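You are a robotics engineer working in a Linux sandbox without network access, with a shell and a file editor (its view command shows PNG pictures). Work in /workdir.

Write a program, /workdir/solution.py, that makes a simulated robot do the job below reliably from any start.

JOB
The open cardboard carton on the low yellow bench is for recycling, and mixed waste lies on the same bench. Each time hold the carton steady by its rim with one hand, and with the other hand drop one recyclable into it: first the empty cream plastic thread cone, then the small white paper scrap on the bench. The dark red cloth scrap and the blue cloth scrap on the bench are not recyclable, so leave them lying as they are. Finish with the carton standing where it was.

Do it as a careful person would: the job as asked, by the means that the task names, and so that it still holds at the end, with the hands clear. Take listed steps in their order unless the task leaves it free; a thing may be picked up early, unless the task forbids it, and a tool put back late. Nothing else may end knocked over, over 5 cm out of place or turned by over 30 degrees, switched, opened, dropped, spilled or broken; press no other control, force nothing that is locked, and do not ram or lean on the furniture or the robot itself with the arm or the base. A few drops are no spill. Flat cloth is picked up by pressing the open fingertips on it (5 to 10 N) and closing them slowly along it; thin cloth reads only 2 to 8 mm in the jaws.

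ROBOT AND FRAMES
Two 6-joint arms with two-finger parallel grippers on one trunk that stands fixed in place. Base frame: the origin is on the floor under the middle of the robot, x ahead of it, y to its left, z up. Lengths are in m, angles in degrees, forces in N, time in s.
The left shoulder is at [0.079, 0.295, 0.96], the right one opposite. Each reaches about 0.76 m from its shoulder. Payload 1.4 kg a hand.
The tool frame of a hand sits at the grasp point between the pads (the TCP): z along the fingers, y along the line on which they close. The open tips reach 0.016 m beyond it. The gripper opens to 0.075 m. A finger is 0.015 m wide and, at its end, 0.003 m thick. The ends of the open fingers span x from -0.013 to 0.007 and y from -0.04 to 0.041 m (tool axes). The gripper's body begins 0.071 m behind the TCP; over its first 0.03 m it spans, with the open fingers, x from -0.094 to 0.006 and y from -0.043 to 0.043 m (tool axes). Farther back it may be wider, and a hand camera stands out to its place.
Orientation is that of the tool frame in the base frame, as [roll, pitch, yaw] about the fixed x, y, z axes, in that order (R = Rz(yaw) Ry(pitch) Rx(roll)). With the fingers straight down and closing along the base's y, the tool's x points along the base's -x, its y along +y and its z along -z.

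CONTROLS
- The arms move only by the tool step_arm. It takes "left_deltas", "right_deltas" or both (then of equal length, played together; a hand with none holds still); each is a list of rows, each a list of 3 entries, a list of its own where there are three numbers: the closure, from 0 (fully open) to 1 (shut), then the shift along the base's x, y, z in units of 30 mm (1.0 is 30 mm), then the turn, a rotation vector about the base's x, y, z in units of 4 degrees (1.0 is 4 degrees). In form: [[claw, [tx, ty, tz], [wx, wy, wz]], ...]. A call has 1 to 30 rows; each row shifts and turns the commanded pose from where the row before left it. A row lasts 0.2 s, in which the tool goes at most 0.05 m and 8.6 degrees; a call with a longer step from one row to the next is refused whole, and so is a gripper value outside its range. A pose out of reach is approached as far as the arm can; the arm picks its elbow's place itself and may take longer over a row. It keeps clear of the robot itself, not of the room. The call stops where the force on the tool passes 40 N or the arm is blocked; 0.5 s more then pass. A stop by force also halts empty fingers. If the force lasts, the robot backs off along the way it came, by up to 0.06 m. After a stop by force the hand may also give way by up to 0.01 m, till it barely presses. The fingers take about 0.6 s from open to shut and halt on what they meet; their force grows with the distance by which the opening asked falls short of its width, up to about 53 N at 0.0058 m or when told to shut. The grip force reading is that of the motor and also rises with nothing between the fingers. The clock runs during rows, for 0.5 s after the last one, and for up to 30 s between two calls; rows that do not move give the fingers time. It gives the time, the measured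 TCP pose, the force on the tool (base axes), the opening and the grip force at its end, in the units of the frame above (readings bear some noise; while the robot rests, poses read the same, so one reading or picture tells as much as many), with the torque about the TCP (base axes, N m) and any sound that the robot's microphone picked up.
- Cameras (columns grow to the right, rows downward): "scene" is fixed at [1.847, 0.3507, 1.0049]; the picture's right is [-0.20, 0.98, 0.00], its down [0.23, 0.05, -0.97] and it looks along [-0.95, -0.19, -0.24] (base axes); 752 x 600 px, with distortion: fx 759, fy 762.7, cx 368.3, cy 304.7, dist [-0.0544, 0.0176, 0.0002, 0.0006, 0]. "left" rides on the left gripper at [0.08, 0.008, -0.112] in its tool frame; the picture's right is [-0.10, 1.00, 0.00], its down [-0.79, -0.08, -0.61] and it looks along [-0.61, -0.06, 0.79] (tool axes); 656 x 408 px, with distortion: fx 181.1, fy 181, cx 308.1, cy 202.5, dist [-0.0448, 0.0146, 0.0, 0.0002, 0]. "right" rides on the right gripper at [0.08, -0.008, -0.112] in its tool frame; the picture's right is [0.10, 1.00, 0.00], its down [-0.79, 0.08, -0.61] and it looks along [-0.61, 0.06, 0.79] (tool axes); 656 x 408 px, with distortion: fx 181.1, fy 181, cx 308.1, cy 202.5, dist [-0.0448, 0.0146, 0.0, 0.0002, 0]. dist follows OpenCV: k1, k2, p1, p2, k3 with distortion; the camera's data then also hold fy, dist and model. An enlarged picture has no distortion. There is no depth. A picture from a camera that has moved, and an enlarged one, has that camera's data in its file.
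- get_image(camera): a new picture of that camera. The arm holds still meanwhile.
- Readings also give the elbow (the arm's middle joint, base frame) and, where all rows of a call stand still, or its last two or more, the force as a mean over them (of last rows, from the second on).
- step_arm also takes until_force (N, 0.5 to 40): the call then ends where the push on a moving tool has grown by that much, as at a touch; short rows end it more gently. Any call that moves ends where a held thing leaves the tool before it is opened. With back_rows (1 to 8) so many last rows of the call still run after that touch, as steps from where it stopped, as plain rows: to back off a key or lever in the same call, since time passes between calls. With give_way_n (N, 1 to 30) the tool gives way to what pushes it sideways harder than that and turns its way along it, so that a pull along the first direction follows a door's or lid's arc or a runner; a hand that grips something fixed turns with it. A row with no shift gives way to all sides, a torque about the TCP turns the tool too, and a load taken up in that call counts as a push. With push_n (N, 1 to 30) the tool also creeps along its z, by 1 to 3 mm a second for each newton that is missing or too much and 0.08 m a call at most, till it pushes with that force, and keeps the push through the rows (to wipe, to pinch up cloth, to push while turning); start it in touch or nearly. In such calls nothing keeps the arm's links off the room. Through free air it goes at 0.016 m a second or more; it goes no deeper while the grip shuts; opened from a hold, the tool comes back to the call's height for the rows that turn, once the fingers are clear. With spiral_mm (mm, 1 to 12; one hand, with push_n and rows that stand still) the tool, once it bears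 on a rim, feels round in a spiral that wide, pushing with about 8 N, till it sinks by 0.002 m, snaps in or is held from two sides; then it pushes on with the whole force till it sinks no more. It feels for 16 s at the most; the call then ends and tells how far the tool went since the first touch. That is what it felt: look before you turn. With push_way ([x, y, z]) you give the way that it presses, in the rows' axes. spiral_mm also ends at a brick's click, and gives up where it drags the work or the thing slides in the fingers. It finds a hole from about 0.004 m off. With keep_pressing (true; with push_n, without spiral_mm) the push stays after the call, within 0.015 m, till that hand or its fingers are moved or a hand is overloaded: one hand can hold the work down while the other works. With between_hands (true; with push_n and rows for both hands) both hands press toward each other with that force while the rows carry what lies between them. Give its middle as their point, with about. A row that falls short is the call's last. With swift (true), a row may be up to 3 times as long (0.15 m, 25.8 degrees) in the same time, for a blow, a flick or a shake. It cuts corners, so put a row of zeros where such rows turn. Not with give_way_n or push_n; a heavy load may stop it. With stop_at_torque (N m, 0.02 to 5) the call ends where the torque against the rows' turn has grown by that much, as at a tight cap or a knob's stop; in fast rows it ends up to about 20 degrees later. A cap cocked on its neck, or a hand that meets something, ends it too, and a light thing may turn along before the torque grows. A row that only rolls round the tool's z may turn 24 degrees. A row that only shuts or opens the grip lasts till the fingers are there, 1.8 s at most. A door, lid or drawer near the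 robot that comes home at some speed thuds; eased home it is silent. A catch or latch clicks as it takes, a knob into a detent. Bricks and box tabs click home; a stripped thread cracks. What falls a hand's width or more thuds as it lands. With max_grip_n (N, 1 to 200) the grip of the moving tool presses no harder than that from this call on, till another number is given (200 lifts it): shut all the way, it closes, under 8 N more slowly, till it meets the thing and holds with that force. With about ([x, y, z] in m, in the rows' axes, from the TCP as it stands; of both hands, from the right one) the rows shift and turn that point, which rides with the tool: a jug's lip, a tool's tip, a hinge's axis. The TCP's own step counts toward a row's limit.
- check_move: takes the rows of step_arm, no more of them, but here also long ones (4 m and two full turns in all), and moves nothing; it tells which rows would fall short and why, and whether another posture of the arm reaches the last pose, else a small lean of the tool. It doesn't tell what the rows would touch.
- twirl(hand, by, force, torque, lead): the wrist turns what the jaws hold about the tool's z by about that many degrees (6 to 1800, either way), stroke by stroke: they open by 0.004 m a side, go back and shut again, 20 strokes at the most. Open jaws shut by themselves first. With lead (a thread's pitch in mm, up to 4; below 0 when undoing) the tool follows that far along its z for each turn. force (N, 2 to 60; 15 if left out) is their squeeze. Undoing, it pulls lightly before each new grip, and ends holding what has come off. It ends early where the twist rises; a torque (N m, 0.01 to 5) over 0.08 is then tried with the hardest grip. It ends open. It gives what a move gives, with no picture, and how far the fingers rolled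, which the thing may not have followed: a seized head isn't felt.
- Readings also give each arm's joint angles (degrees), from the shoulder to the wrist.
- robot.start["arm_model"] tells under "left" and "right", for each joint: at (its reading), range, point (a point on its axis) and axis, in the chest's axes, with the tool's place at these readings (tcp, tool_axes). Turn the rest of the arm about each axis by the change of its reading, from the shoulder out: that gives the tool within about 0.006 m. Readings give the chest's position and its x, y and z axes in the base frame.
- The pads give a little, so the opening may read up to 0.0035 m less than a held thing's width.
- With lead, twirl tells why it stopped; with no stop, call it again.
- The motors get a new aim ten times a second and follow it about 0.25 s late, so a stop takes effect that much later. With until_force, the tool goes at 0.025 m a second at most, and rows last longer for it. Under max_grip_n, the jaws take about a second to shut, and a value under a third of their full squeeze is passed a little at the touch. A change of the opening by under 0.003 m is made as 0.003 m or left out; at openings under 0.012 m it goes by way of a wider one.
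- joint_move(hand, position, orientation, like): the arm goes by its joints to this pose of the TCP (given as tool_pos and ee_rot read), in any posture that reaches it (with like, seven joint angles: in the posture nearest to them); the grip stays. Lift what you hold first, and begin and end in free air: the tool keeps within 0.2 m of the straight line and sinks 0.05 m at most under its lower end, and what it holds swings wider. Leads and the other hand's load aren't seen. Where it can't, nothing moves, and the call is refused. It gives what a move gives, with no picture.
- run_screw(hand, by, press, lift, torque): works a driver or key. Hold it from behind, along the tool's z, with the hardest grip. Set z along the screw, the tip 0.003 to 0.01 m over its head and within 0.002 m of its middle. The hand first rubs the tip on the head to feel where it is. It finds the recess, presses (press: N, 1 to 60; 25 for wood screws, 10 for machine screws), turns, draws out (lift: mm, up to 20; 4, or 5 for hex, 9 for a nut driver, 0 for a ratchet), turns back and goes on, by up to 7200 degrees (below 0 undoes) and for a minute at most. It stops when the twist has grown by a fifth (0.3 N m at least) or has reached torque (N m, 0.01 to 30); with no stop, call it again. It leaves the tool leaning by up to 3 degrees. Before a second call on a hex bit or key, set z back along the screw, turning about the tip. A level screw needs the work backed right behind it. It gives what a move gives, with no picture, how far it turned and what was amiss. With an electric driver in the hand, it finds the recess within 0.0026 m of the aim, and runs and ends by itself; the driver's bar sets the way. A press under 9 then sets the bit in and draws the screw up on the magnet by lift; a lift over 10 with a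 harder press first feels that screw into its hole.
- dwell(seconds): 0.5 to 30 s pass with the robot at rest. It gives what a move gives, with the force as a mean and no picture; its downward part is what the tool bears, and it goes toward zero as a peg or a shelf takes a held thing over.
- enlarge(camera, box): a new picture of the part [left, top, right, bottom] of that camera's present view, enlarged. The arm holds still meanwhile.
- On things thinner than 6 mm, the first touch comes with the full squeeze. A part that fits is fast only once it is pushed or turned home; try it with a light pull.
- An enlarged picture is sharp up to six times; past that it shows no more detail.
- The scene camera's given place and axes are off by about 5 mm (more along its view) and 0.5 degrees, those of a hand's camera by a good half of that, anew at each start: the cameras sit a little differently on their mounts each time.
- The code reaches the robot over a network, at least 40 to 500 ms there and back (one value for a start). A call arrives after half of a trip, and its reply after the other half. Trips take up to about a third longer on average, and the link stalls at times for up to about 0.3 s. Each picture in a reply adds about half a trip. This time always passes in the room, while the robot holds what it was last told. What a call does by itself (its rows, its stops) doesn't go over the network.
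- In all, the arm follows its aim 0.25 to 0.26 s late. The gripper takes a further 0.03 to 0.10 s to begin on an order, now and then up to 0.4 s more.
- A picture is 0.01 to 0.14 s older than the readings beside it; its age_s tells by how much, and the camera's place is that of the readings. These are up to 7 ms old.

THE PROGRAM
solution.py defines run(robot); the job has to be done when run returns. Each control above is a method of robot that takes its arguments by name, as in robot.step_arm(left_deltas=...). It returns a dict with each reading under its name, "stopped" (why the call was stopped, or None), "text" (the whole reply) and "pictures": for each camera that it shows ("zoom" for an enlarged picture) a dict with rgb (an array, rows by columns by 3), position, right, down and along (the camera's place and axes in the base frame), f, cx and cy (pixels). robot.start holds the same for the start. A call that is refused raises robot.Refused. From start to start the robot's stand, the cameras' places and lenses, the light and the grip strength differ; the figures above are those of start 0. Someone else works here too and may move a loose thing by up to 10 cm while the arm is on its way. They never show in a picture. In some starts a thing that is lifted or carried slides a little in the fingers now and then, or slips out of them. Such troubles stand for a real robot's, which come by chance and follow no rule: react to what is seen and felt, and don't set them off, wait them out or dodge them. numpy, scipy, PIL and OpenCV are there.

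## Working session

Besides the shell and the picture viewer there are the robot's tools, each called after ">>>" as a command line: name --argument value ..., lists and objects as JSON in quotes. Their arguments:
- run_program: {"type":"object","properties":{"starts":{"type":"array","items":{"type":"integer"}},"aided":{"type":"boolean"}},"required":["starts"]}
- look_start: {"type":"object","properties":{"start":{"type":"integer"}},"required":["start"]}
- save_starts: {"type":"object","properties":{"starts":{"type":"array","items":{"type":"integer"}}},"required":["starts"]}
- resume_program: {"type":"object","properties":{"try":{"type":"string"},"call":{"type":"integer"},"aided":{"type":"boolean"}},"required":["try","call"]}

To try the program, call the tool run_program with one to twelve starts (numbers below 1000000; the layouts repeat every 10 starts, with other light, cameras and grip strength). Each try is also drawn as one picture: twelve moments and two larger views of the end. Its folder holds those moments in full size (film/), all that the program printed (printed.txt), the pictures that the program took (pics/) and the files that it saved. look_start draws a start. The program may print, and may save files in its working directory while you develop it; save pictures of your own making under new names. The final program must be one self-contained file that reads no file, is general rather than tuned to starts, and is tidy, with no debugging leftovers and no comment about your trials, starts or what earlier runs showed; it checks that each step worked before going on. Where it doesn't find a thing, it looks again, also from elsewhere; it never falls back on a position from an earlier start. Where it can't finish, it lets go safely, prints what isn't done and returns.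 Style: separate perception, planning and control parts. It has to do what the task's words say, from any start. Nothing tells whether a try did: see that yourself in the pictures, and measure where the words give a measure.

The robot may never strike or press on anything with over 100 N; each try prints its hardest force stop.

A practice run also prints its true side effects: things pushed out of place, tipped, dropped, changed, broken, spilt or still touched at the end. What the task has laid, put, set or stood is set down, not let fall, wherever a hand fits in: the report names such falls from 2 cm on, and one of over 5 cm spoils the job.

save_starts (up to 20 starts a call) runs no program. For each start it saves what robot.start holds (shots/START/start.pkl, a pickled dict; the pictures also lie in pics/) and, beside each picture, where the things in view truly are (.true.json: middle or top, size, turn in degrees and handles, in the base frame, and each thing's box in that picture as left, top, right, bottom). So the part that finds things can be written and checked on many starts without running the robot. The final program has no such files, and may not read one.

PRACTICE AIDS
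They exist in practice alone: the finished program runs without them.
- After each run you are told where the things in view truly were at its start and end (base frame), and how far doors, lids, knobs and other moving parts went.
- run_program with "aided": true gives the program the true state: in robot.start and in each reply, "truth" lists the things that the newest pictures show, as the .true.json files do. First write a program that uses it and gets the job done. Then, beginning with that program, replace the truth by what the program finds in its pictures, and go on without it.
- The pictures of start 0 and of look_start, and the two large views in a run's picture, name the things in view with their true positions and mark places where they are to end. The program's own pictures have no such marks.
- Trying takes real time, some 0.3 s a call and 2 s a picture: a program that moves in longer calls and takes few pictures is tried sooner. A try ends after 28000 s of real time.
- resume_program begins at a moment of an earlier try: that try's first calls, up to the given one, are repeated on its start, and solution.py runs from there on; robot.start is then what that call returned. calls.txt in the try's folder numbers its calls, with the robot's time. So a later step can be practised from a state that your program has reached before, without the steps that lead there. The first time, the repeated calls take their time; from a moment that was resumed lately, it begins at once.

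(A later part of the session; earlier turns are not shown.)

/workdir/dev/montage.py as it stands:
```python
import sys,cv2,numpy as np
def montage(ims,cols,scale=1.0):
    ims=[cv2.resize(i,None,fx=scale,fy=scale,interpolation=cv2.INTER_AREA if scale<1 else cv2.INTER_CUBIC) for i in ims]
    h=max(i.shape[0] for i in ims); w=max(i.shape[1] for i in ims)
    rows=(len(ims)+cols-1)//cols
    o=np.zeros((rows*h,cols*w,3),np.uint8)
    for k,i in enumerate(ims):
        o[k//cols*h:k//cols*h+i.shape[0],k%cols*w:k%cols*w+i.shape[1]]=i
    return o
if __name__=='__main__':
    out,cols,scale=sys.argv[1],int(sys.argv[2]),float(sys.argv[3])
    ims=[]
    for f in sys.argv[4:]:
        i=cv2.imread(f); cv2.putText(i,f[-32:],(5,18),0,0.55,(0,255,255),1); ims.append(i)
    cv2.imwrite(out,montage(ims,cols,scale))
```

View /workdir/view/a.png

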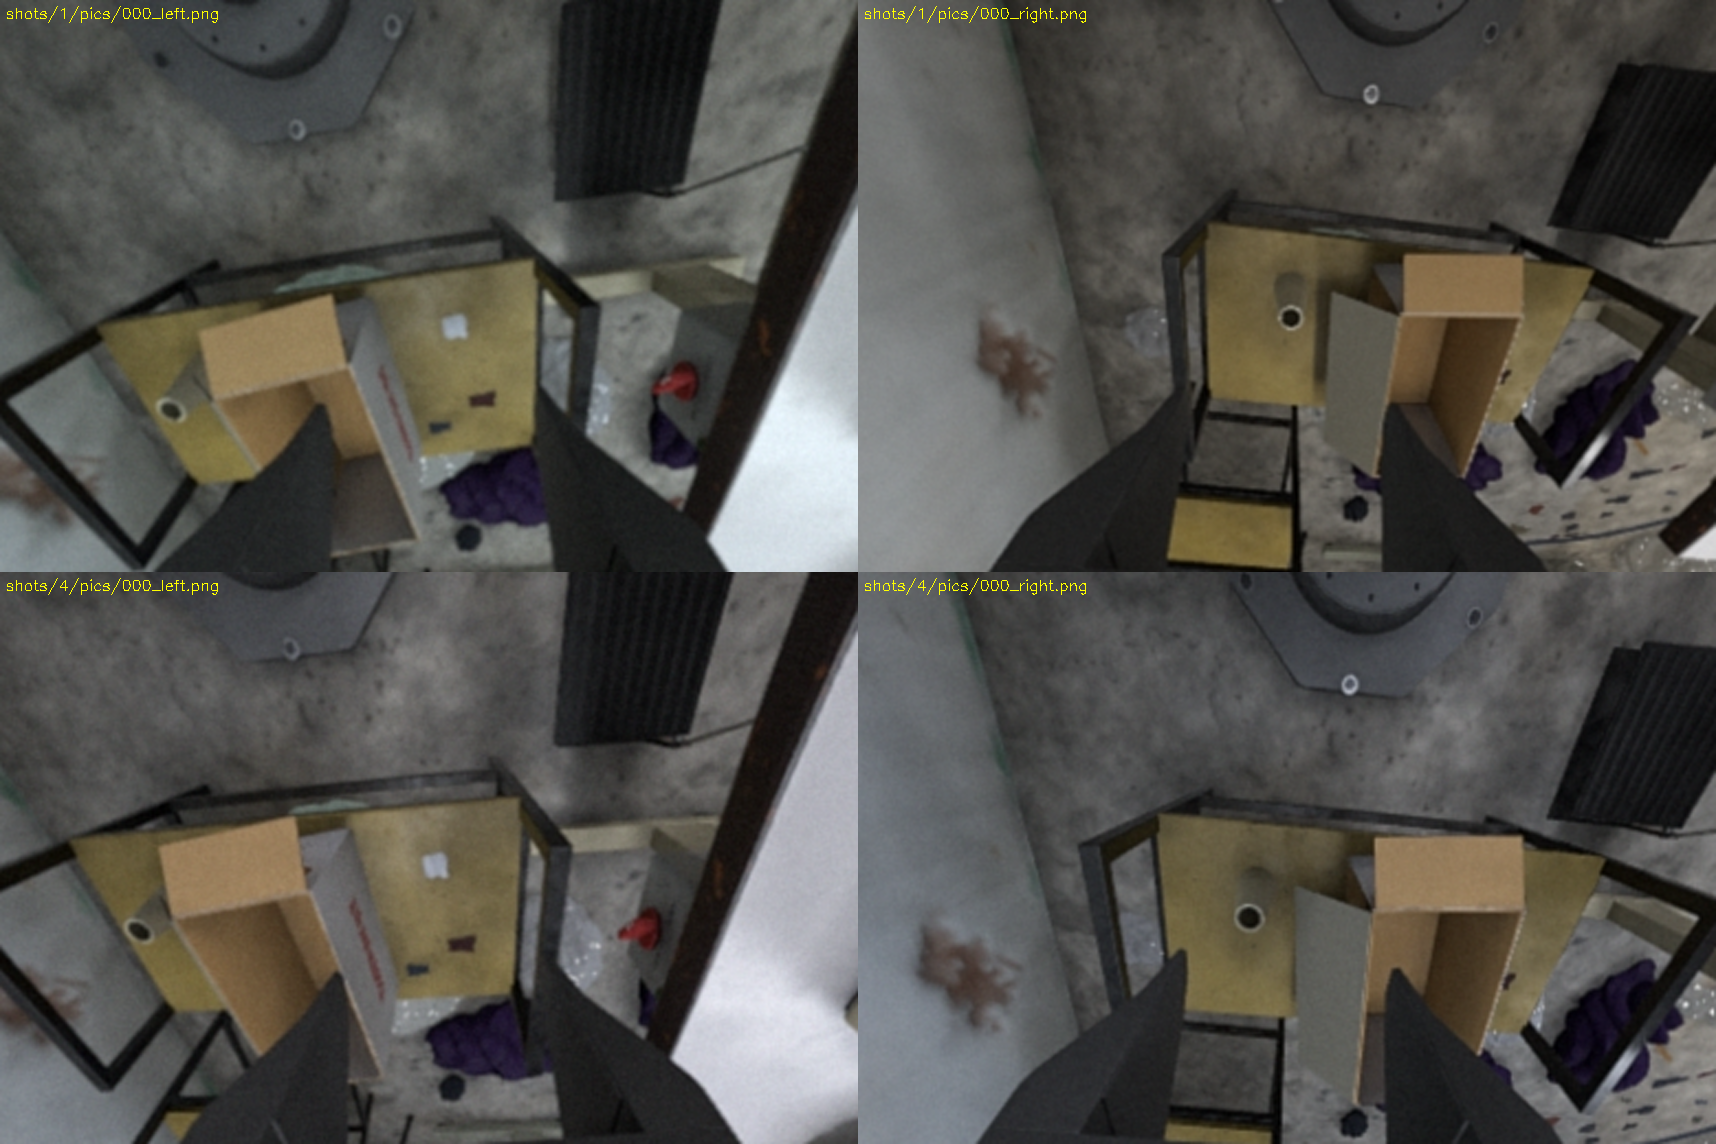

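```bash
cd /workdir; cat > dev/lib.py <<'E'
import numpy as np, cv2, pickle, json
from scipy.spatial.transform import Rotation as Rot
def load(s): return pickle.load(open(f'/workdir/shots/{s}/start.pkl','rb'))
def truth(s):
    out={}
    for c in ['scene','left','right']:
        for o in json.load(open(f'/workdir/shots/{s}/pics/000_{c}.true.json'))['things']:
            out.setdefault(o['name'],o)
    return out
def cam(p):
    R=np.array([p['right'],p['down'],p['along']],float)
    u,_,vt=np.linalg.svd(R); R=u@vt
    K=np.array([[p['f'],0,p['cx']],[0,p.get('fy',p['f']),p['cy']],[0,0,1]])
    return R,np.array(p['position'],float),K,np.array(p.get('dist',np.zeros(5)),float)
def proj(p,X):
    R,c,K,d=cam(p); X=np.atleast_2d(X).astype(float)
    return cv2.projectPoints((X-c)@R.T,np.zeros(3),np.zeros(3),K,d)[0].reshape(-1,2)
def ray(p,uv):
    R,c,K,d=cam(p); n=cv2.undistortPoints(np.array(uv,float).reshape(-1,1,2),K,d).reshape(-1,2)
    v=np.c_[n,np.ones(len(n))]@R
    return c,v/np.linalg.norm(v,axis=1,keepdims=True)
def onz(p,uv,z):
    c,v=ray(p,uv); return c+v*((z-c[2])/v[:,2:3])
E
python3 - <<'E'
import sys; sys.path.insert(0,'dev')
from lib import *
from montage import montage
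ims=[]
for s in [4,13,7,2]:
    d=load(s);p=d['pictures']['scene'];T=truth(s)
    c=np.array(T['open thread carton']['centre']); a=np.radians(6)
    ex=np.array([np.cos(a),np.sin(a),0]);ey=np.array([-np.sin(a),np.cos(a),0]);ez=np.array([0,0,1.])
    o=c+0.149*ex+0.102*ey;o[2]=0.6
    L,W=0.23,0.125
    P=lambda x,y,z:o-x*ex-y*ey-z*ez
    segs=[(P(0,0,0),P(L,0,0)),(P(L,0,0),P(L,W,0)),(P(L,W,0),P(0,W,0)),(P(0,W,0),P(0,0,0)),(P(0,0,0),P(0,0,.2)),(P(0,W,0),P(0,W,.2)),(P(0,0,.2),P(0,W,.2)),(P(0,W,0),P(0,.204,.095)),(P(L,.204,.095),P(0,.204,.095)),(P(L,0,0),P(.298,0,0.02))]
    k=3
    cc=proj(p,c)[0]; l,t=int(cc[0]-140),int(cc[1]-130)
    im=cv2.resize(p['rgb'][t:t+260,l:l+280,::-1],None,fx=k,fy=k,interpolation=cv2.INTER_CUBIC)
    im=np.clip(im*1.5,0,255).astype(np.uint8)
    for A,B in segs:
        q=(proj(p,np.array([A,B]))-[l,t]+.5)*k-.5
        cv2.line(im,tuple(q[0].round().astype(int)),tuple(q[1].round().astype(int)),(255,0,255),1)
    ims.append(im)
cv2.imwrite('view/a.png',montage(ims,2))
E
```

```text
(no output)
```

View /workdir/view/a.png

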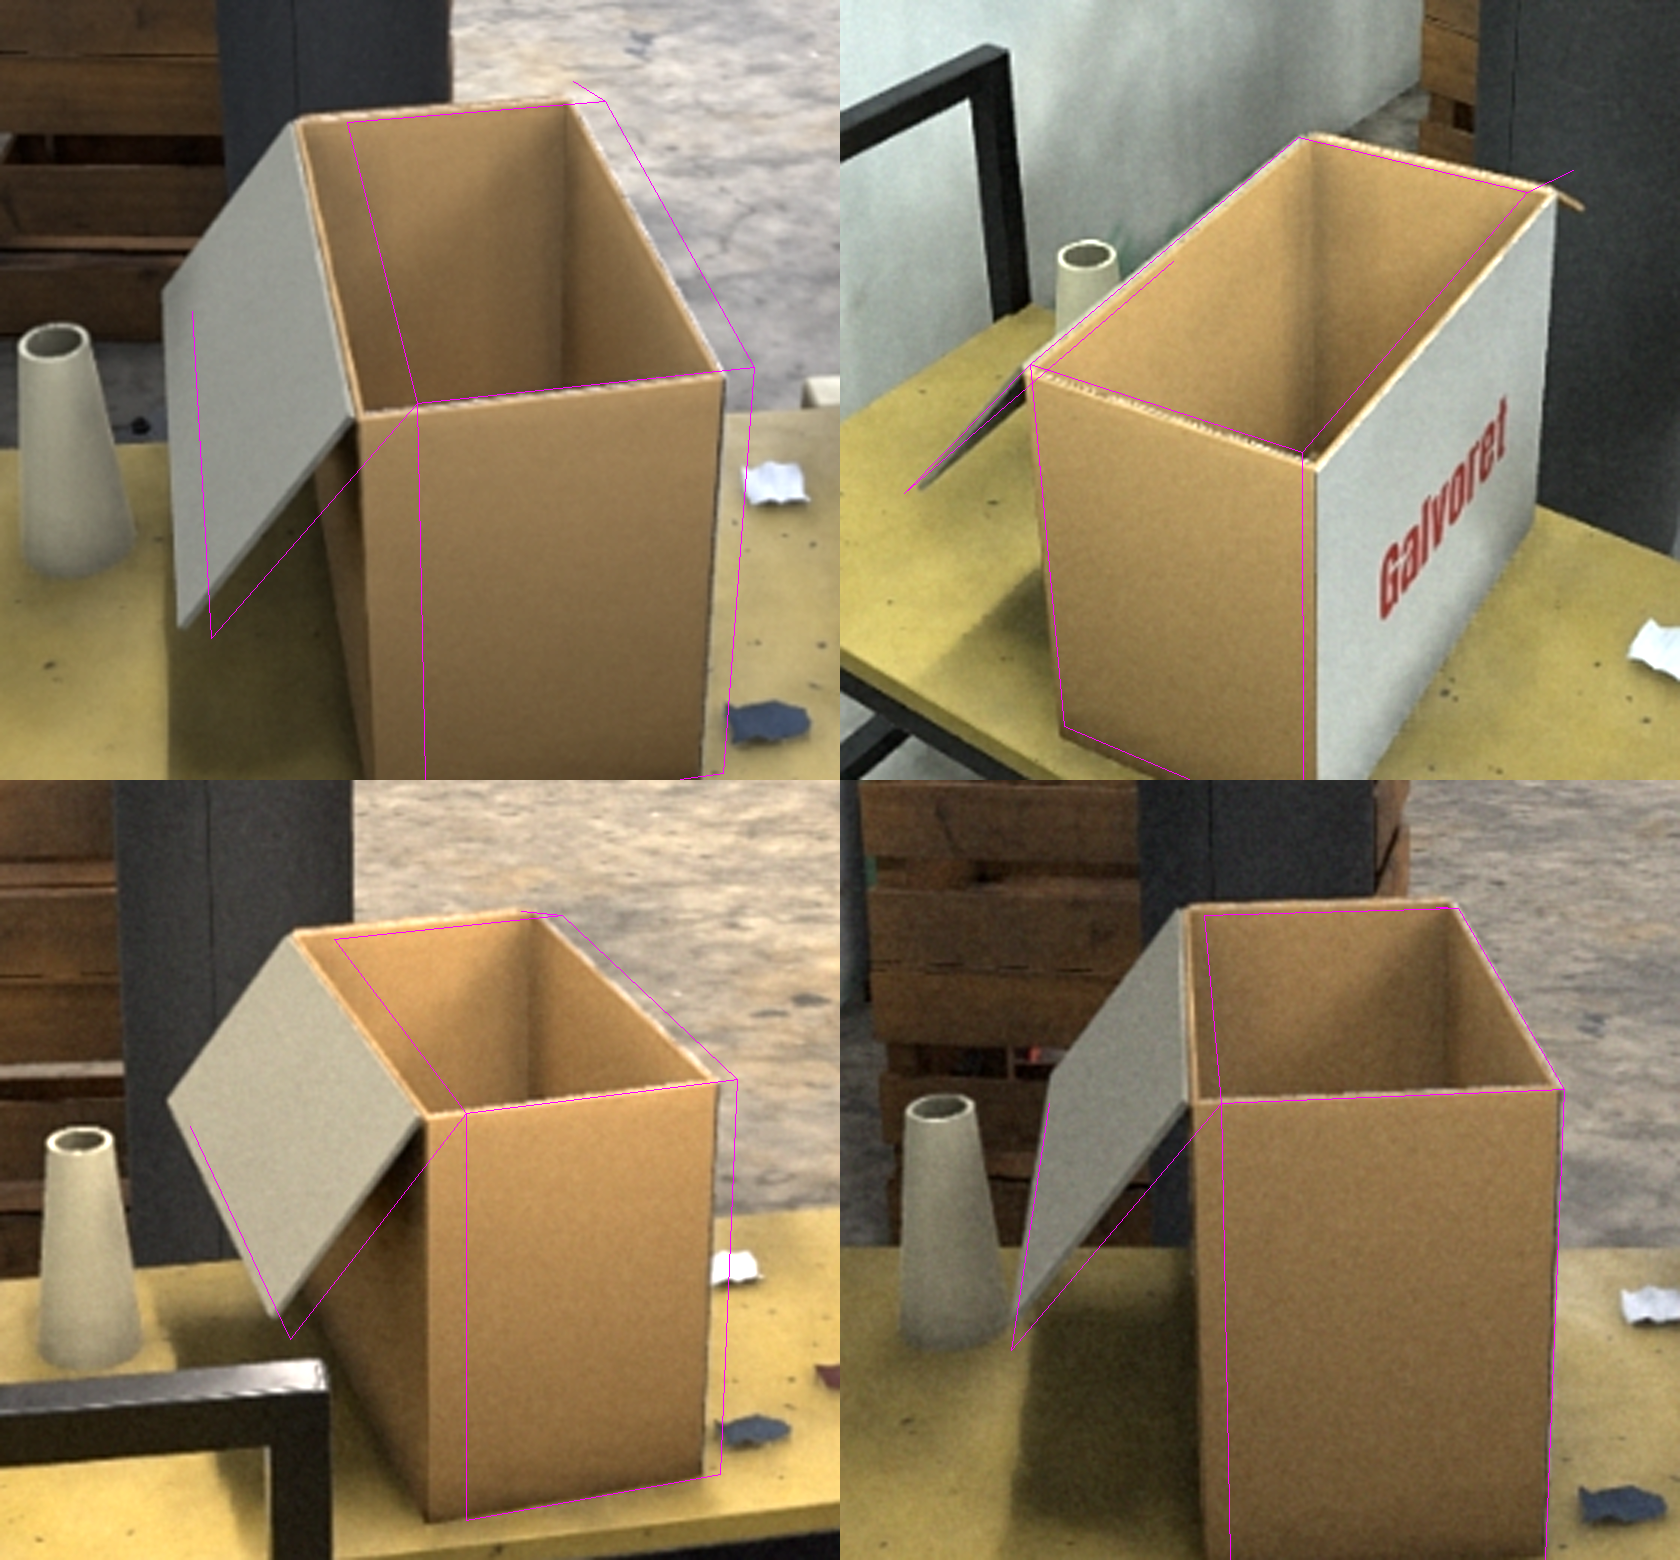

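```bash
cd /workdir; cat >> dev/lib.py <<'E'
class Arm:
    def __init__(s,start,side):
        m=start['arm_model'][side]; keep=[i for i,a in enumerate(m['axis']) if np.linalg.norm(a)>.5]
        c=np.array(start['chest position']); s.keep=keep
        s.at=np.radians(m['at'])[keep]; s.rng=np.radians(m['range'])[keep]
        s.pt=np.array(m['point'])[keep]+c; ax=np.array(m['axis'])[keep]; s.ax=ax/np.linalg.norm(ax,axis=1,keepdims=True)
        s.tcp=np.array(m['tcp'])+c; s.R=Rot.from_matrix(np.array(m['tool_axes']).T).as_matrix()
    def fk(s,q):
        R=np.eye(3);t=np.zeros(3);P=[];A=[]
        for p,a,d in zip(s.pt,s.ax,q-s.at):
            P.append(R@p+t);A.append(R@a)
            r=cv2.Rodrigues(a*d)[0]; t=t+R@(p-r@p); R=R@r
        return R@s.tcp+t,R@s.R,np.array(P),np.array(A)
    def ik(s,p,R,q=None):
        q=s.at.copy() if q is None else q.copy()
        for i in range(80):
            x,r,P,A=s.fk(q)
            e=np.r_[p-x,0.3*cv2.Rodrigues(R@r.T)[0].ravel()]
            if np.linalg.norm(e)<1e-4: break
            J=np.r_[np.cross(A,x-P).T,0.3*A.T]
            dq=np.linalg.solve(J.T@J+1e-4*np.eye(6),J.T@e)
            q=np.clip(q+dq*min(1,0.3/np.abs(dq).max()),s.rng[:,0],s.rng[:,1])
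        return q,np.linalg.norm(e)
DOWN=np.diag([-1.,1,-1])
def tool(yaw,tilt,side=0):
    return Rot.from_euler('z',yaw,degrees=True).as_matrix()@Rot.from_euler('x',side,degrees=True).as_matrix()@Rot.from_euler('y',-tilt,degrees=True).as_matrix()@DOWN
E
python3 - <<'E'
import sys; sys.path.insert(0,'dev')
from lib import *
np.set_printoptions(precision=3,suppress=True,linewidth=150)
d=load(0)
print(Rot.from_euler('xyz',d['left_ee_rot'],degrees=True).as_matrix(), Arm(d,'left').R)
for side,pts in [('left',[(0.37,.22,.416),(0.47,.22,.416),(.52,.22,.416),(.57,.22,.416),(.37,.125,.585),(.47,.125,.585),(.55,.135,.585),(.63,.145,.585)]),('right',[(.38,-.13,.49),(.48,-.13,.49),(.58,-.13,.49),(.48,-.13,.42),(.58,-.13,.42),(.38,0,.59),(.48,0,.59),(.55,0,.59),(.62,.01,.59),(.5,.06,.55),(.55,.06,.55),(.6,.06,.55),(.6,.06,.73)])]:
    A=Arm(d,side)
    for p in pts:
        out=[]
        for tilt in range(-20,70,5):
            q,e=A.ik(np.array(p),tool(6,tilt))
            if e<5e-4: out.append((tilt,q))
        print(side,p,[t for t,_ in out][:1],[t for t,_ in out][-1:], [(t,np.degrees(q).round().astype(int).tolist()) for t,q in out if t in (15,30)])
# furniture
d=load(4);p=d['pictures']['scene']
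for s,pts in [(4,[(85,948),(474,930),(418,820),(124,834)]),(8,[(688-602,1415-480),(1075-602,1418-480),(1025-602,1302-480),(742-602,1302-480)])]:
    p=load(s)['pictures']['scene']
    print(s,onz(p,[(u/.8,(v-480)/.8) for u,v in pts],.4))
E
```

```text
[[-1.    -0.     0.01 ]
 [ 0.     1.     0.002]
 [-0.01   0.002 -1.   ]] [[-1.     0.001  0.011]
 [ 0.001  1.     0.002]
 [-0.01   0.002 -1.   ]]
left (0.37, 0.22, 0.416) [-10] [50] [(15, [14, 101, 88, -23, 95, 20]), (30, [18, 104, 98, -49, 102, 21])]
left (0.47, 0.22, 0.416) [10] [55] [(15, [11, 108, 55, 2, 94, 17]), (30, [13, 105, 74, -28, 99, 17])]
left (0.52, 0.22, 0.416) [20] [55] [(30, [12, 110, 55, -14, 99, 15])]
left (0.57, 0.22, 0.416) [] [] []
left (0.37, 0.125, 0.585) [-20] [65] [(15, [29, 66, 110, -8, 99, 35]), (30, [34, 66, 121, -31, 109, 36])]
left (0.47, 0.125, 0.585) [-5] [65] [(15, [23, 75, 81, 11, 97, 28]), (30, [26, 71, 98, -15, 105, 29])]
left (0.55, 0.135, 0.585) [10] [65] [(15, [19, 90, 46, 31, 96, 24]), (30, [21, 79, 74, -1, 103, 24])]
left (0.63, 0.145, 0.585) [30] [65] [(30, [17, 102, 23, 27, 101, 20])]
right (0.38, -0.13, 0.49) [-15] [55] [(15, [28, 86, 94, -14, 96, 21]), (30, [31, 87, 106, -41, 102, 22])]
right (0.48, -0.13, 0.49) [5] [65] [(15, [22, 95, 62, 9, 94, 16]), (30, [24, 91, 82, -22, 99, 16])]
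right (0.58, -0.13, 0.49) [30] [65] [(30, [19, 108, 35, 8, 97, 11])]
right (0.48, -0.13, 0.42) [15] [55] [(15, [22, 116, 33, 16, 94, 16]), (30, [24, 107, 63, -19, 99, 16])]
right (0.58, -0.13, 0.42) [] [] []
right (0.38, 0, 0.59) [-10] [65] [(15, [43, 73, 84, 11, 99, 36]), (30, [47, 70, 99, -12, 109, 37])]
right (0.48, 0, 0.59) [10] [65] [(15, [36, 89, 47, 32, 97, 29]), (30, [38, 79, 74, 1, 105, 29])]
right (0.55, 0, 0.59) [25] [65] [(30, [34, 92, 43, 18, 103, 24])]
right (0.62, 0.01, 0.59) [50] [65] []
right (0.5, 0.06, 0.55) [30] [65] [(30, [42, 103, 29, 23, 107, 32])]
right (0.55, 0.06, 0.55) [45] [65] []
right (0.6, 0.06, 0.55) [] [] []
right (0.6, 0.06, 0.73) [45] [65] []
4 [[ 0.696 -0.261  0.4  ]
 [ 0.704  0.313  0.4  ]
 [ 0.422  0.315  0.4  ]
 [ 0.427 -0.271  0.4  ]]
8 [[ 0.654 -0.253  0.4  ]
 [ 0.658  0.322  0.4  ]
 [ 0.367  0.32   0.4  ]
 [ 0.368 -0.257  0.4  ]]
```

```bash
cd /workdir; python3 - <<'E'
import sys; sys.path.insert(0,'dev')
from lib import *
np.set_printoptions(precision=1,suppress=True,linewidth=150)
for s in range(20):
    d=load(s);line=f'{s:2d}'
    for c,n in [('left','paper scrap'),('scene','paper scrap'),('right','coverstitch machine power switch')]:
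        for o in json.load(open(f'shots/{s}/pics/000_{c}.true.json'))['things']:
            if o['name']==n:
                b=o['box']; line+=f" {c} {np.array([(b[0]+b[2])/2,(b[1]+b[3])/2])-proj(d['pictures'][c],o['centre'])[0]}"
    print(line)
E
cat > solution.py <<'E'
import numpy as np, pickle
from scipy.spatial.transform import Rotation as Rot
DOWN=np.diag([-1.,1,-1])
def tool(yaw,tilt,side=0):
    return Rot.from_euler('z',yaw,degrees=True).as_matrix()@Rot.from_euler('x',side,degrees=True).as_matrix()@Rot.from_euler('y',-tilt,degrees=True).as_matrix()@DOWN
def run(robot):
    log=[('start',robot.start)]
    st=robot.start
    cmd={h:[np.array(st[h+'_tool_pos']),Rot.from_euler('xyz',st[h+'_ee_rot'],degrees=True).as_matrix(),0.] for h in ('left','right')}
    def call(name,**k):
        r=getattr(robot,name)(**k); log.append((name,r)); return r
    def go(h,p,R,claw=0.,**k):
        p=np.array(p); dp=p-cmd[h][0]; dr=Rot.from_matrix(R@cmd[h][1].T).as_rotvec(degrees=True)
        n=int(max(1,np.ceil(np.linalg.norm(dp)/.025),np.ceil(np.linalg.norm(dr)/5)))
        r=call('step_arm',**{h+'_deltas':[[claw,list(dp/n/.03),list(dr/n/4)]]*n},**k)
        cmd[h]=[p,R,claw]
        e=np.array(r[h+'_tool_pos'])-p; er=Rot.from_matrix(Rot.from_euler('xyz',r[h+'_ee_rot'],degrees=True).as_matrix()@R.T).as_rotvec(degrees=True)
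        print(h,p,'err',(e*1000).round(1),er.round(1),'F',r[h+'_contact_force'],r['stopped'],r['t'],list(r['pictures']),r[h+'_grip_width'],r[h+'_grip_force'])
        return r
    r=go('left',[.45,.2,.75],tool(0,10)); print(r['text']); print([k for k in r])
    for i in range(3): go('left',[.45,.2,.75],tool(0,10))
    r=call('get_image',camera='left'); print(r['text'])
    r=call('enlarge',camera='left',box=[170,0,430,200]); print(r['text'], {k:(v if k!='rgb' else v.shape) for k,v in r['pictures']['zoom'].items()})
    for p,R in [([.58,.12,.78],tool(0,25)),([.55,.07,.72],tool(6,25)),([.5,.13,.66],tool(6,20)),([.47,.22,.62],tool(0,20)),([.45,.22,.5],tool(0,20)),([.4,.22,.8],tool(0,10))]:
        go('left',p,R); call('get_image',camera='left'); call('enlarge',camera='left',box=[150,0,470,240])
    for p,R in [([.56,-.05,.8],tool(0,25)),([.5,.0,.7],tool(6,25)),([.46,-.13,.65],tool(6,20)),([.46,-.13,.57],tool(6,20))]:
        go('right',p,R); call('get_image',camera='right'); call('enlarge',camera='right',box=[150,0,470,240])
    call('enlarge',camera='scene',box=[150,150,550,580])
    for c in (.5,.8,.9,.95,1.,0.):
        go('right',[.4,-.13,.75],tool(6,20),c)
        if c==1: call('get_image',camera='right')
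    pickle.dump(log,open('log.pkl','wb'))
E
```

```text
 0 left [-9.5 16.3] scene [ 2.1 -3.4] right [  2.1 -12.8]
 1 left [-4.   0.9] scene [-4.5  3.3] right [-3.6 -1.8]
 2 left [7.4 0.2] scene [1. 0.] right [ 36.7 -16.2]
 3 left [-2.6 12.9] scene [-3.6  1.7] right [-13.7   1.1]
 4 left [ 0.5 -7.7] scene [-6.6  3. ] right [13.4  3.5]
 5 left [-7.7  3.8] scene [ 2.  -2.7] right [-0.8 -9.9]
 6 left [-7.4  7.8] scene [4.  0.3] right [-2.4 -6.4]
 7 left [ 2.5 -0.8] scene [-3.5  1.3] right [-3.  -1.7]
 8 left [-6.   3.7] scene [-1.3  4.9] right [ 7.3 -5.8]
 9 left [ 4.2 -6.3] scene [0.2 2.6] right [27.2 -7.2]
10 left [-1.8 21. ] scene [7.6 1.9] right [ -5.4 -11.9]
11 left [-2.   5.2] scene [ 4.5 -4.8] right [-5.  -1.6]
12 left [ 8.  -2.7] scene [ 3.7 -1.1] right [ 32.  -13.9]
13 left [-2.1 14.5] scene [6.5 6.6] right [-8.5  0.4]
14 left [ 2.6 -4.9] scene [ 7.6 -1.7] right [10.6  3.6]
15 left [-6.   2.5] scene [ 0.7 -1.2] right [-11.8  -8.2]
16 left [-9.3  6.5] scene [ 8.5 -4.5] right [-0.4 -7.6]
17 left [4.1 0.2] scene [ 0.9 -1.3] right [-0.8 -1.1]
18 left [-4.2  3.6] scene [1.6 3.8] right [ 9.  -6.3]
19 left [ 4.1 -7.4] scene [ 5.4 -4.1] right [18.2 -4.2]
```

>>> run_program --starts '[4]' --aided true

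```text
start 4: the program ran to its end; ended at 32 s after 44 calls; force stops 0; side effects: none; picture: runs/002_start4/film.png
truly, at the start (base frame, m): open thread carton middle [0.522, 0.028, 0.501], turned -84.0 degrees; empty thread cone middle [0.48, -0.13, 0.457], turned -90.0 degrees; paper scrap middle [0.47, 0.22, 0.404], turned -90.0 degrees; cloth scrap middle [0.59, 0.25, 0.403], turned -90.0 degrees; cloth scrap middle [0.629, 0.18, 0.403], turned -90.0 degrees; coverstitch machine power switch middle [0.45, 0.39, 0.639], turned to 0.0 degrees (shut 0.0, open 90.0); coverstitch machine looper cover middle [0.29, 0.478, 0.772], turned to 0.0 degrees (shut 0.0, open 85.0); coverstitch machine stitch dial middle [0.42, 0.5, 0.88], turned to 70.0 degrees (shut 0.0, open 140.0); coverstitch machine third tension knob middle [0.36, 0.509, 0.999], turned to 90.0 degrees (shut 0.0, open 180.0); coverstitch machine second tension knob middle [0.31, 0.509, 1.002], turned to 90.0 degrees (shut 0.0, open 180.0); coverstitch machine first tension knob middle [0.26, 0.509, 1.005], turned to 90.0 degrees (shut 0.0, open 180.0); coverstitch machine hand wheel middle [0.497, 0.57, 0.93], turned to -0.0 degrees (shut 0.0, open 360.0); coverstitch machine needle bar middle [0.17, 0.55, 0.886], slid to 0.0 (shut 0.0, open 0.024); coverstitch machine presser foot middle [0.17, 0.565, 0.863], slid to 0.012 (shut 0.0, open 0.012)
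truly, at the end (base frame, m): open thread carton middle [0.522, 0.028, 0.501], turned -84.0 degrees; empty thread cone middle [0.48, -0.13, 0.457], turned -90.0 degrees; paper scrap middle [0.47, 0.22, 0.404], turned -90.0 degrees; cloth scrap middle [0.59, 0.25, 0.403], turned -90.0 degrees; cloth scrap middle [0.629, 0.18, 0.403], turned -90.0 degrees; coverstitch machine power switch middle [0.45, 0.39, 0.639], turned to 0.0 degrees (shut 0.0, open 90.0); coverstitch machine looper cover middle [0.29, 0.478, 0.772], turned to 0.0 degrees (shut 0.0, open 85.0); coverstitch machine stitch dial middle [0.42, 0.5, 0.88], turned to 70.0 degrees (shut 0.0, open 140.0); coverstitch machine third tension knob middle [0.36, 0.509, 0.999], turned to 90.0 degrees (shut 0.0, open 180.0); coverstitch machine second tension knob middle [0.31, 0.509, 1.002], turned to 90.0 degrees (shut 0.0, open 180.0); coverstitch machine first tension knob middle [0.26, 0.509, 1.005], turned to 90.0 degrees (shut 0.0, open 180.0); coverstitch machine hand wheel middle [0.497, 0.57, 0.93], turned to -0.0 degrees (shut 0.0, open 360.0); coverstitch machine needle bar middle [0.17, 0.55, 0.886], slid to 0.0 (shut 0.0, open 0.024); coverstitch machine presser foot middle [0.17, 0.565, 0.863], slid to 0.012 (shut 0.0, open 0.012)
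truly, parts that move: coverstitch machine power switch turns from 0 (shut) to 90 (open) degrees: 0 at the start, 0 to 0 on the way, 0 at the end; coverstitch machine looper cover turns from 0 (shut) to 85 (open) degrees: 0 at the start, 0 to 0 on the way, 0 at the end; coverstitch machine stitch dial turns from 0 (shut) to 140 (open) degrees: 70 at the start, 70 to 70 on the way, 70 at the end; coverstitch machine third tension knob turns from 0 (shut) to 180 (open) degrees: 90 at the start, 90 to 90 on the way, 90 at the end; coverstitch machine second tension knob turns from 0 (shut) to 180 (open) degrees: 90 at the start, 90 to 90 on the way, 90 at the end; coverstitch machine first tension knob turns from 0 (shut) to 180 (open) degrees: 90 at the start, 90 to 90 on the way, 90 at the end; coverstitch machine hand wheel turns from 0 (shut) to 360 (open) degrees: -0 at the start, -0 to -0 on the way, -0 at the end; coverstitch machine needle bar slides from 0 (shut) to 24 (open) mm: 0 at the start, 0 to 0 on the way, 0 at the end
w', 'right_tool_pos', 'right_ee_rot', 'right_contact_force', 'right_torque', 'right_grip_width', 'right_grip_force', 'right_joint angles', 'right_elbow', "left joints allow a turn about the tool's z of", 'chest position', 'chest axes', 'truth', 'pictures']
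left [0.45 0.2  0.75] err [0.2 2.6 2.8] [-0.2 -0.1 -0.3] F [-1.2, 0.6, 0.4] None 2.4 [] 0.075 0.0
left [0.45 0.2  0.75] err [0.2 2.6 2.8] [-0.2 -0.1 -0.3] F [-0.6, 0.6, 1.3] None 3.2 [] 0.075 0.0
left [0.45 0.2  0.75] err [0.2 2.6 2.8] [-0.2 -0.1 -0.3] F [-0.1, 1.2, 0.6] None 3.9 [] 0.075 0.1
taken
1.99 times; it has an f, cx and cy of its own {'position': array([0.3513, 0.2099, 0.848 ]), 'right': array([0.1022, 0.9947, 0.0122]), 'down': array([ 0.6658, -0.0775,  0.7421]), 'along': array([ 0.7391, -0.0678, -0.6701]), 'f': 359.6, 'cx': 344.6, 'cy': 416.4, 'age_s': 0.039, 'rgb': (412, 656, 3)}
left [0.58 0.12 0.78] err [0.4 2.2 4.8] [-0.4 -0.2 -0.1] F [-12.0, 4.8, 0.4] None 6.2 [] 0.075 0.0
left [0.55 0.07 0.72] err [ 2.5 -0.8  8.3] [-0.6 -0.6 -0.2] F [1.9, 0.3, 2.3] None 7.8 [] 0.075 0.1
left [0.5  0.13 0.66] err [ 0.6 -1.5 -2.3] [0.2 0.2 0.3] F [4.0, -2.2, -2.2] None 9.4 [] 0.075 0.2
left [0.47 0.22 0.62] err [ 2.5 -1.4 -0.1] [-0.1 -0.   0.4] F [1.1, -0.6, -0.6] None 11.2 [] 0.075 0.0
left [0.45 0.22 0.5 ] err [0.6 2.1 2.4] [0.1 0.1 0.1] F [-3.1, 0.2, 4.6] None 13.0 [] 0.075 0.0
left [0.4  0.22 0.8 ] err [-0.7  3.3 -6. ] [0.3 0.8 0.1] F [1.2, 0.4, -2.1] None 16.5 [] 0.075 0.1
right [ 0.56 -0.05  0.8 ] err [-0.8  3.3  4.7] [ 0.4 -0.4  0.3] F [-11.6, -6.5, 0.5] None 18.9 [] 0.075 0.0
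right [0.5 0.  0.7] err [4.6 0.7 7.9] [ 0.4 -0.5 -0.1] F [4.1, 2.9, -0.5] None 20.9 [] 0.075 0.0
right [ 0.46 -0.13  0.65] err [-3.4 -1.6 -6. ] [-0.6  0.7 -0.1] F [3.8, 2.0, -2.1] None 22.9 [] 0.075 0.0
right [ 0.46 -0.13  0.57] err [ 1.3 -0.3  4.3] [-0.2 -0.1 -0.3] F [-4.3, -1.8, 4.2] None 24.6 [] 0.075 0.0
right [ 0.4  -0.13  0.75] err [-0.2 -1.5 -2.3] [0.2 0.1 0.3] F [3.4, 1.1, -2.3] None 27.1 [] 0.0379 0.0
right [ 0.4  -0.13  0.75] err [-0.6 -1.8 -2.4] [0.2 0.3 0.3] F [2.0, 0.3, -1.9] None 28.1 [] 0.015 0.0
right [ 0.4  -0.13  0.75] err [-2.4 -2.7 -3.2] [0.1 0.4 0.3] F [1.5, 1.2, -1.3] None 28.9 [] 0.0079 0.0
right [ 0.4  -0.13  0.75] err [-2.5 -2.7 -3.2] [-0.   0.4  0.3] F [1.6, 0.1, -2.0] None 29.9 [] 0.004 0.1
right [ 0.4  -0.13  0.75] err [-2.5 -2.7 -3.2] [-0.   0.4  0.3] F [3.1, -0.2, -1.9] None 30.9 [] 0.0 44.4
right [ 0.4  -0.13  0.75] err [-2.5 -2.7 -3.2] [-0.   0.4  0.3] F [1.2, 0.7, -2.5] None 32.2 [] 0.0745 0.0
```

```bash
cd /workdir; ls runs/002_start4 runs/002_start4/pics | head -80 | tr '\n' ' '; head -c 1600 runs/002_start4/printed.txt; python3 dev/montage.py view/a.png 3 1 $(ls runs/002_start4/pics/*zoom.png)
```

```text
runs/002_start4: calls.txt film film.png log.pkl pics printed.txt solution.py  runs/002_start4/pics: 000_left.json 000_left.png 000_right.json 000_right.png 000_scene.json 000_scene.png 005_left.json 005_left.png 006_zoom.json 006_zoom.png 009_left.json 009_left.png 010_zoom.json 010_zoom.png 012_left.json 012_left.png 013_zoom.json 013_zoom.png 015_left.json 015_left.png 016_zoom.json 016_zoom.png 019_left.json 019_left.png 020_zoom.json 020_zoom.png 022_left.json 022_left.png 023_zoom.json 023_zoom.png 026_left.json 026_left.png 027_zoom.json 027_zoom.png 029_right.json 029_right.png 030_zoom.json 030_zoom.png 032_right.json 032_right.png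 033_zoom.json 033_zoom.png 036_right.json 036_right.png 037_zoom.json 037_zoom.png 039_right.json 039_right.png 040_zoom.json 040_zoom.png 041_zoom.json 041_zoom.png 048_right.json 048_right.png left [0.45 0.2  0.75] err [-0.2  3.1  2.9] [-0.2  0.  -0.3] F [1.3, -0.6, 0.6] None 1.6 [] 0.075 0.2
t: 1.6
left_tool_pos: [0.4498, 0.2031, 0.7529]
left_ee_rot: [-179.8, 10.0, 179.7]
left_contact_force: [1.3, -0.6, 0.6]
left_torque: [0.02, 0.09, 0.01]
left_grip_width: 0.075
left_grip_force: 0.2
left_joint angles: [13.4, 43.8, 0.0, 97.4, 29.0, 92.0, 12.9]
left_elbow: [0.257, 0.253, 1.151]
right_tool_pos: [0.3859, -0.0795, 0.8264]
right_ee_rot: [179.4, 0.1, -179.8]
right_contact_force: [1.9, 0.3, -0.2]
right_torque: [0.01, -0.01, 0.02]
right_grip_width: 0.075
right_grip_force: 0.1
right_joint angles: [30.7, 41.3, 0.0, 83.8, 54.5, 89.5, 30.4]
right_elbow: [0.2269, -0.2009, 1.1579]
left joints allow a turn about the tool's z of: [130.0, -100.0]
chest position: [0.0001, -0.0001, 0.96]
chest axes: [[1.0, 0.0, 0.0], [0.0, 1.0, 0.0], [0.0, 0.0, 1.0]]
['stopped', 'text', 't', 'left_tool_pos', 'left_ee_rot', 'left_contact_force', 'left_torque', 'left_grip_width', 'left_grip_force', 'left_joint angles', 'left_elbow', 'right_tool_pos', 'right_ee_rot', 'right_contact_force', 'right_torque', 'right_grip_width', 'right_grip_force', 'right_joint angles', 'right_elbow', "left joints allow a turn about the tool's z of", 'chest position', 'chest axes', 'truth', 'pictures']
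left [0.45 0.2  0.75] err [0.2 2.6 2.8] [-0.2 -0.1 -0.3] F [-1.2, 0.6, 0.4] None 2.4 [] 0.075 0.0
left [0.45 0.2  0.75] err [0.2 2.6 2.8] [-0.2 -0.1 -0.3] F [-0.6, 0.6, 1.3] None 3.2 [] 0.075 0.0
left [0.45 0.2  0.75] err [0.2 2.6 2.8] [-0.2 -0.1 -0.3] F [-0.1, 1.2, 0.6] None 3.9 [] 0.075 0.1
taken
1.99 times; it has an f, 
```

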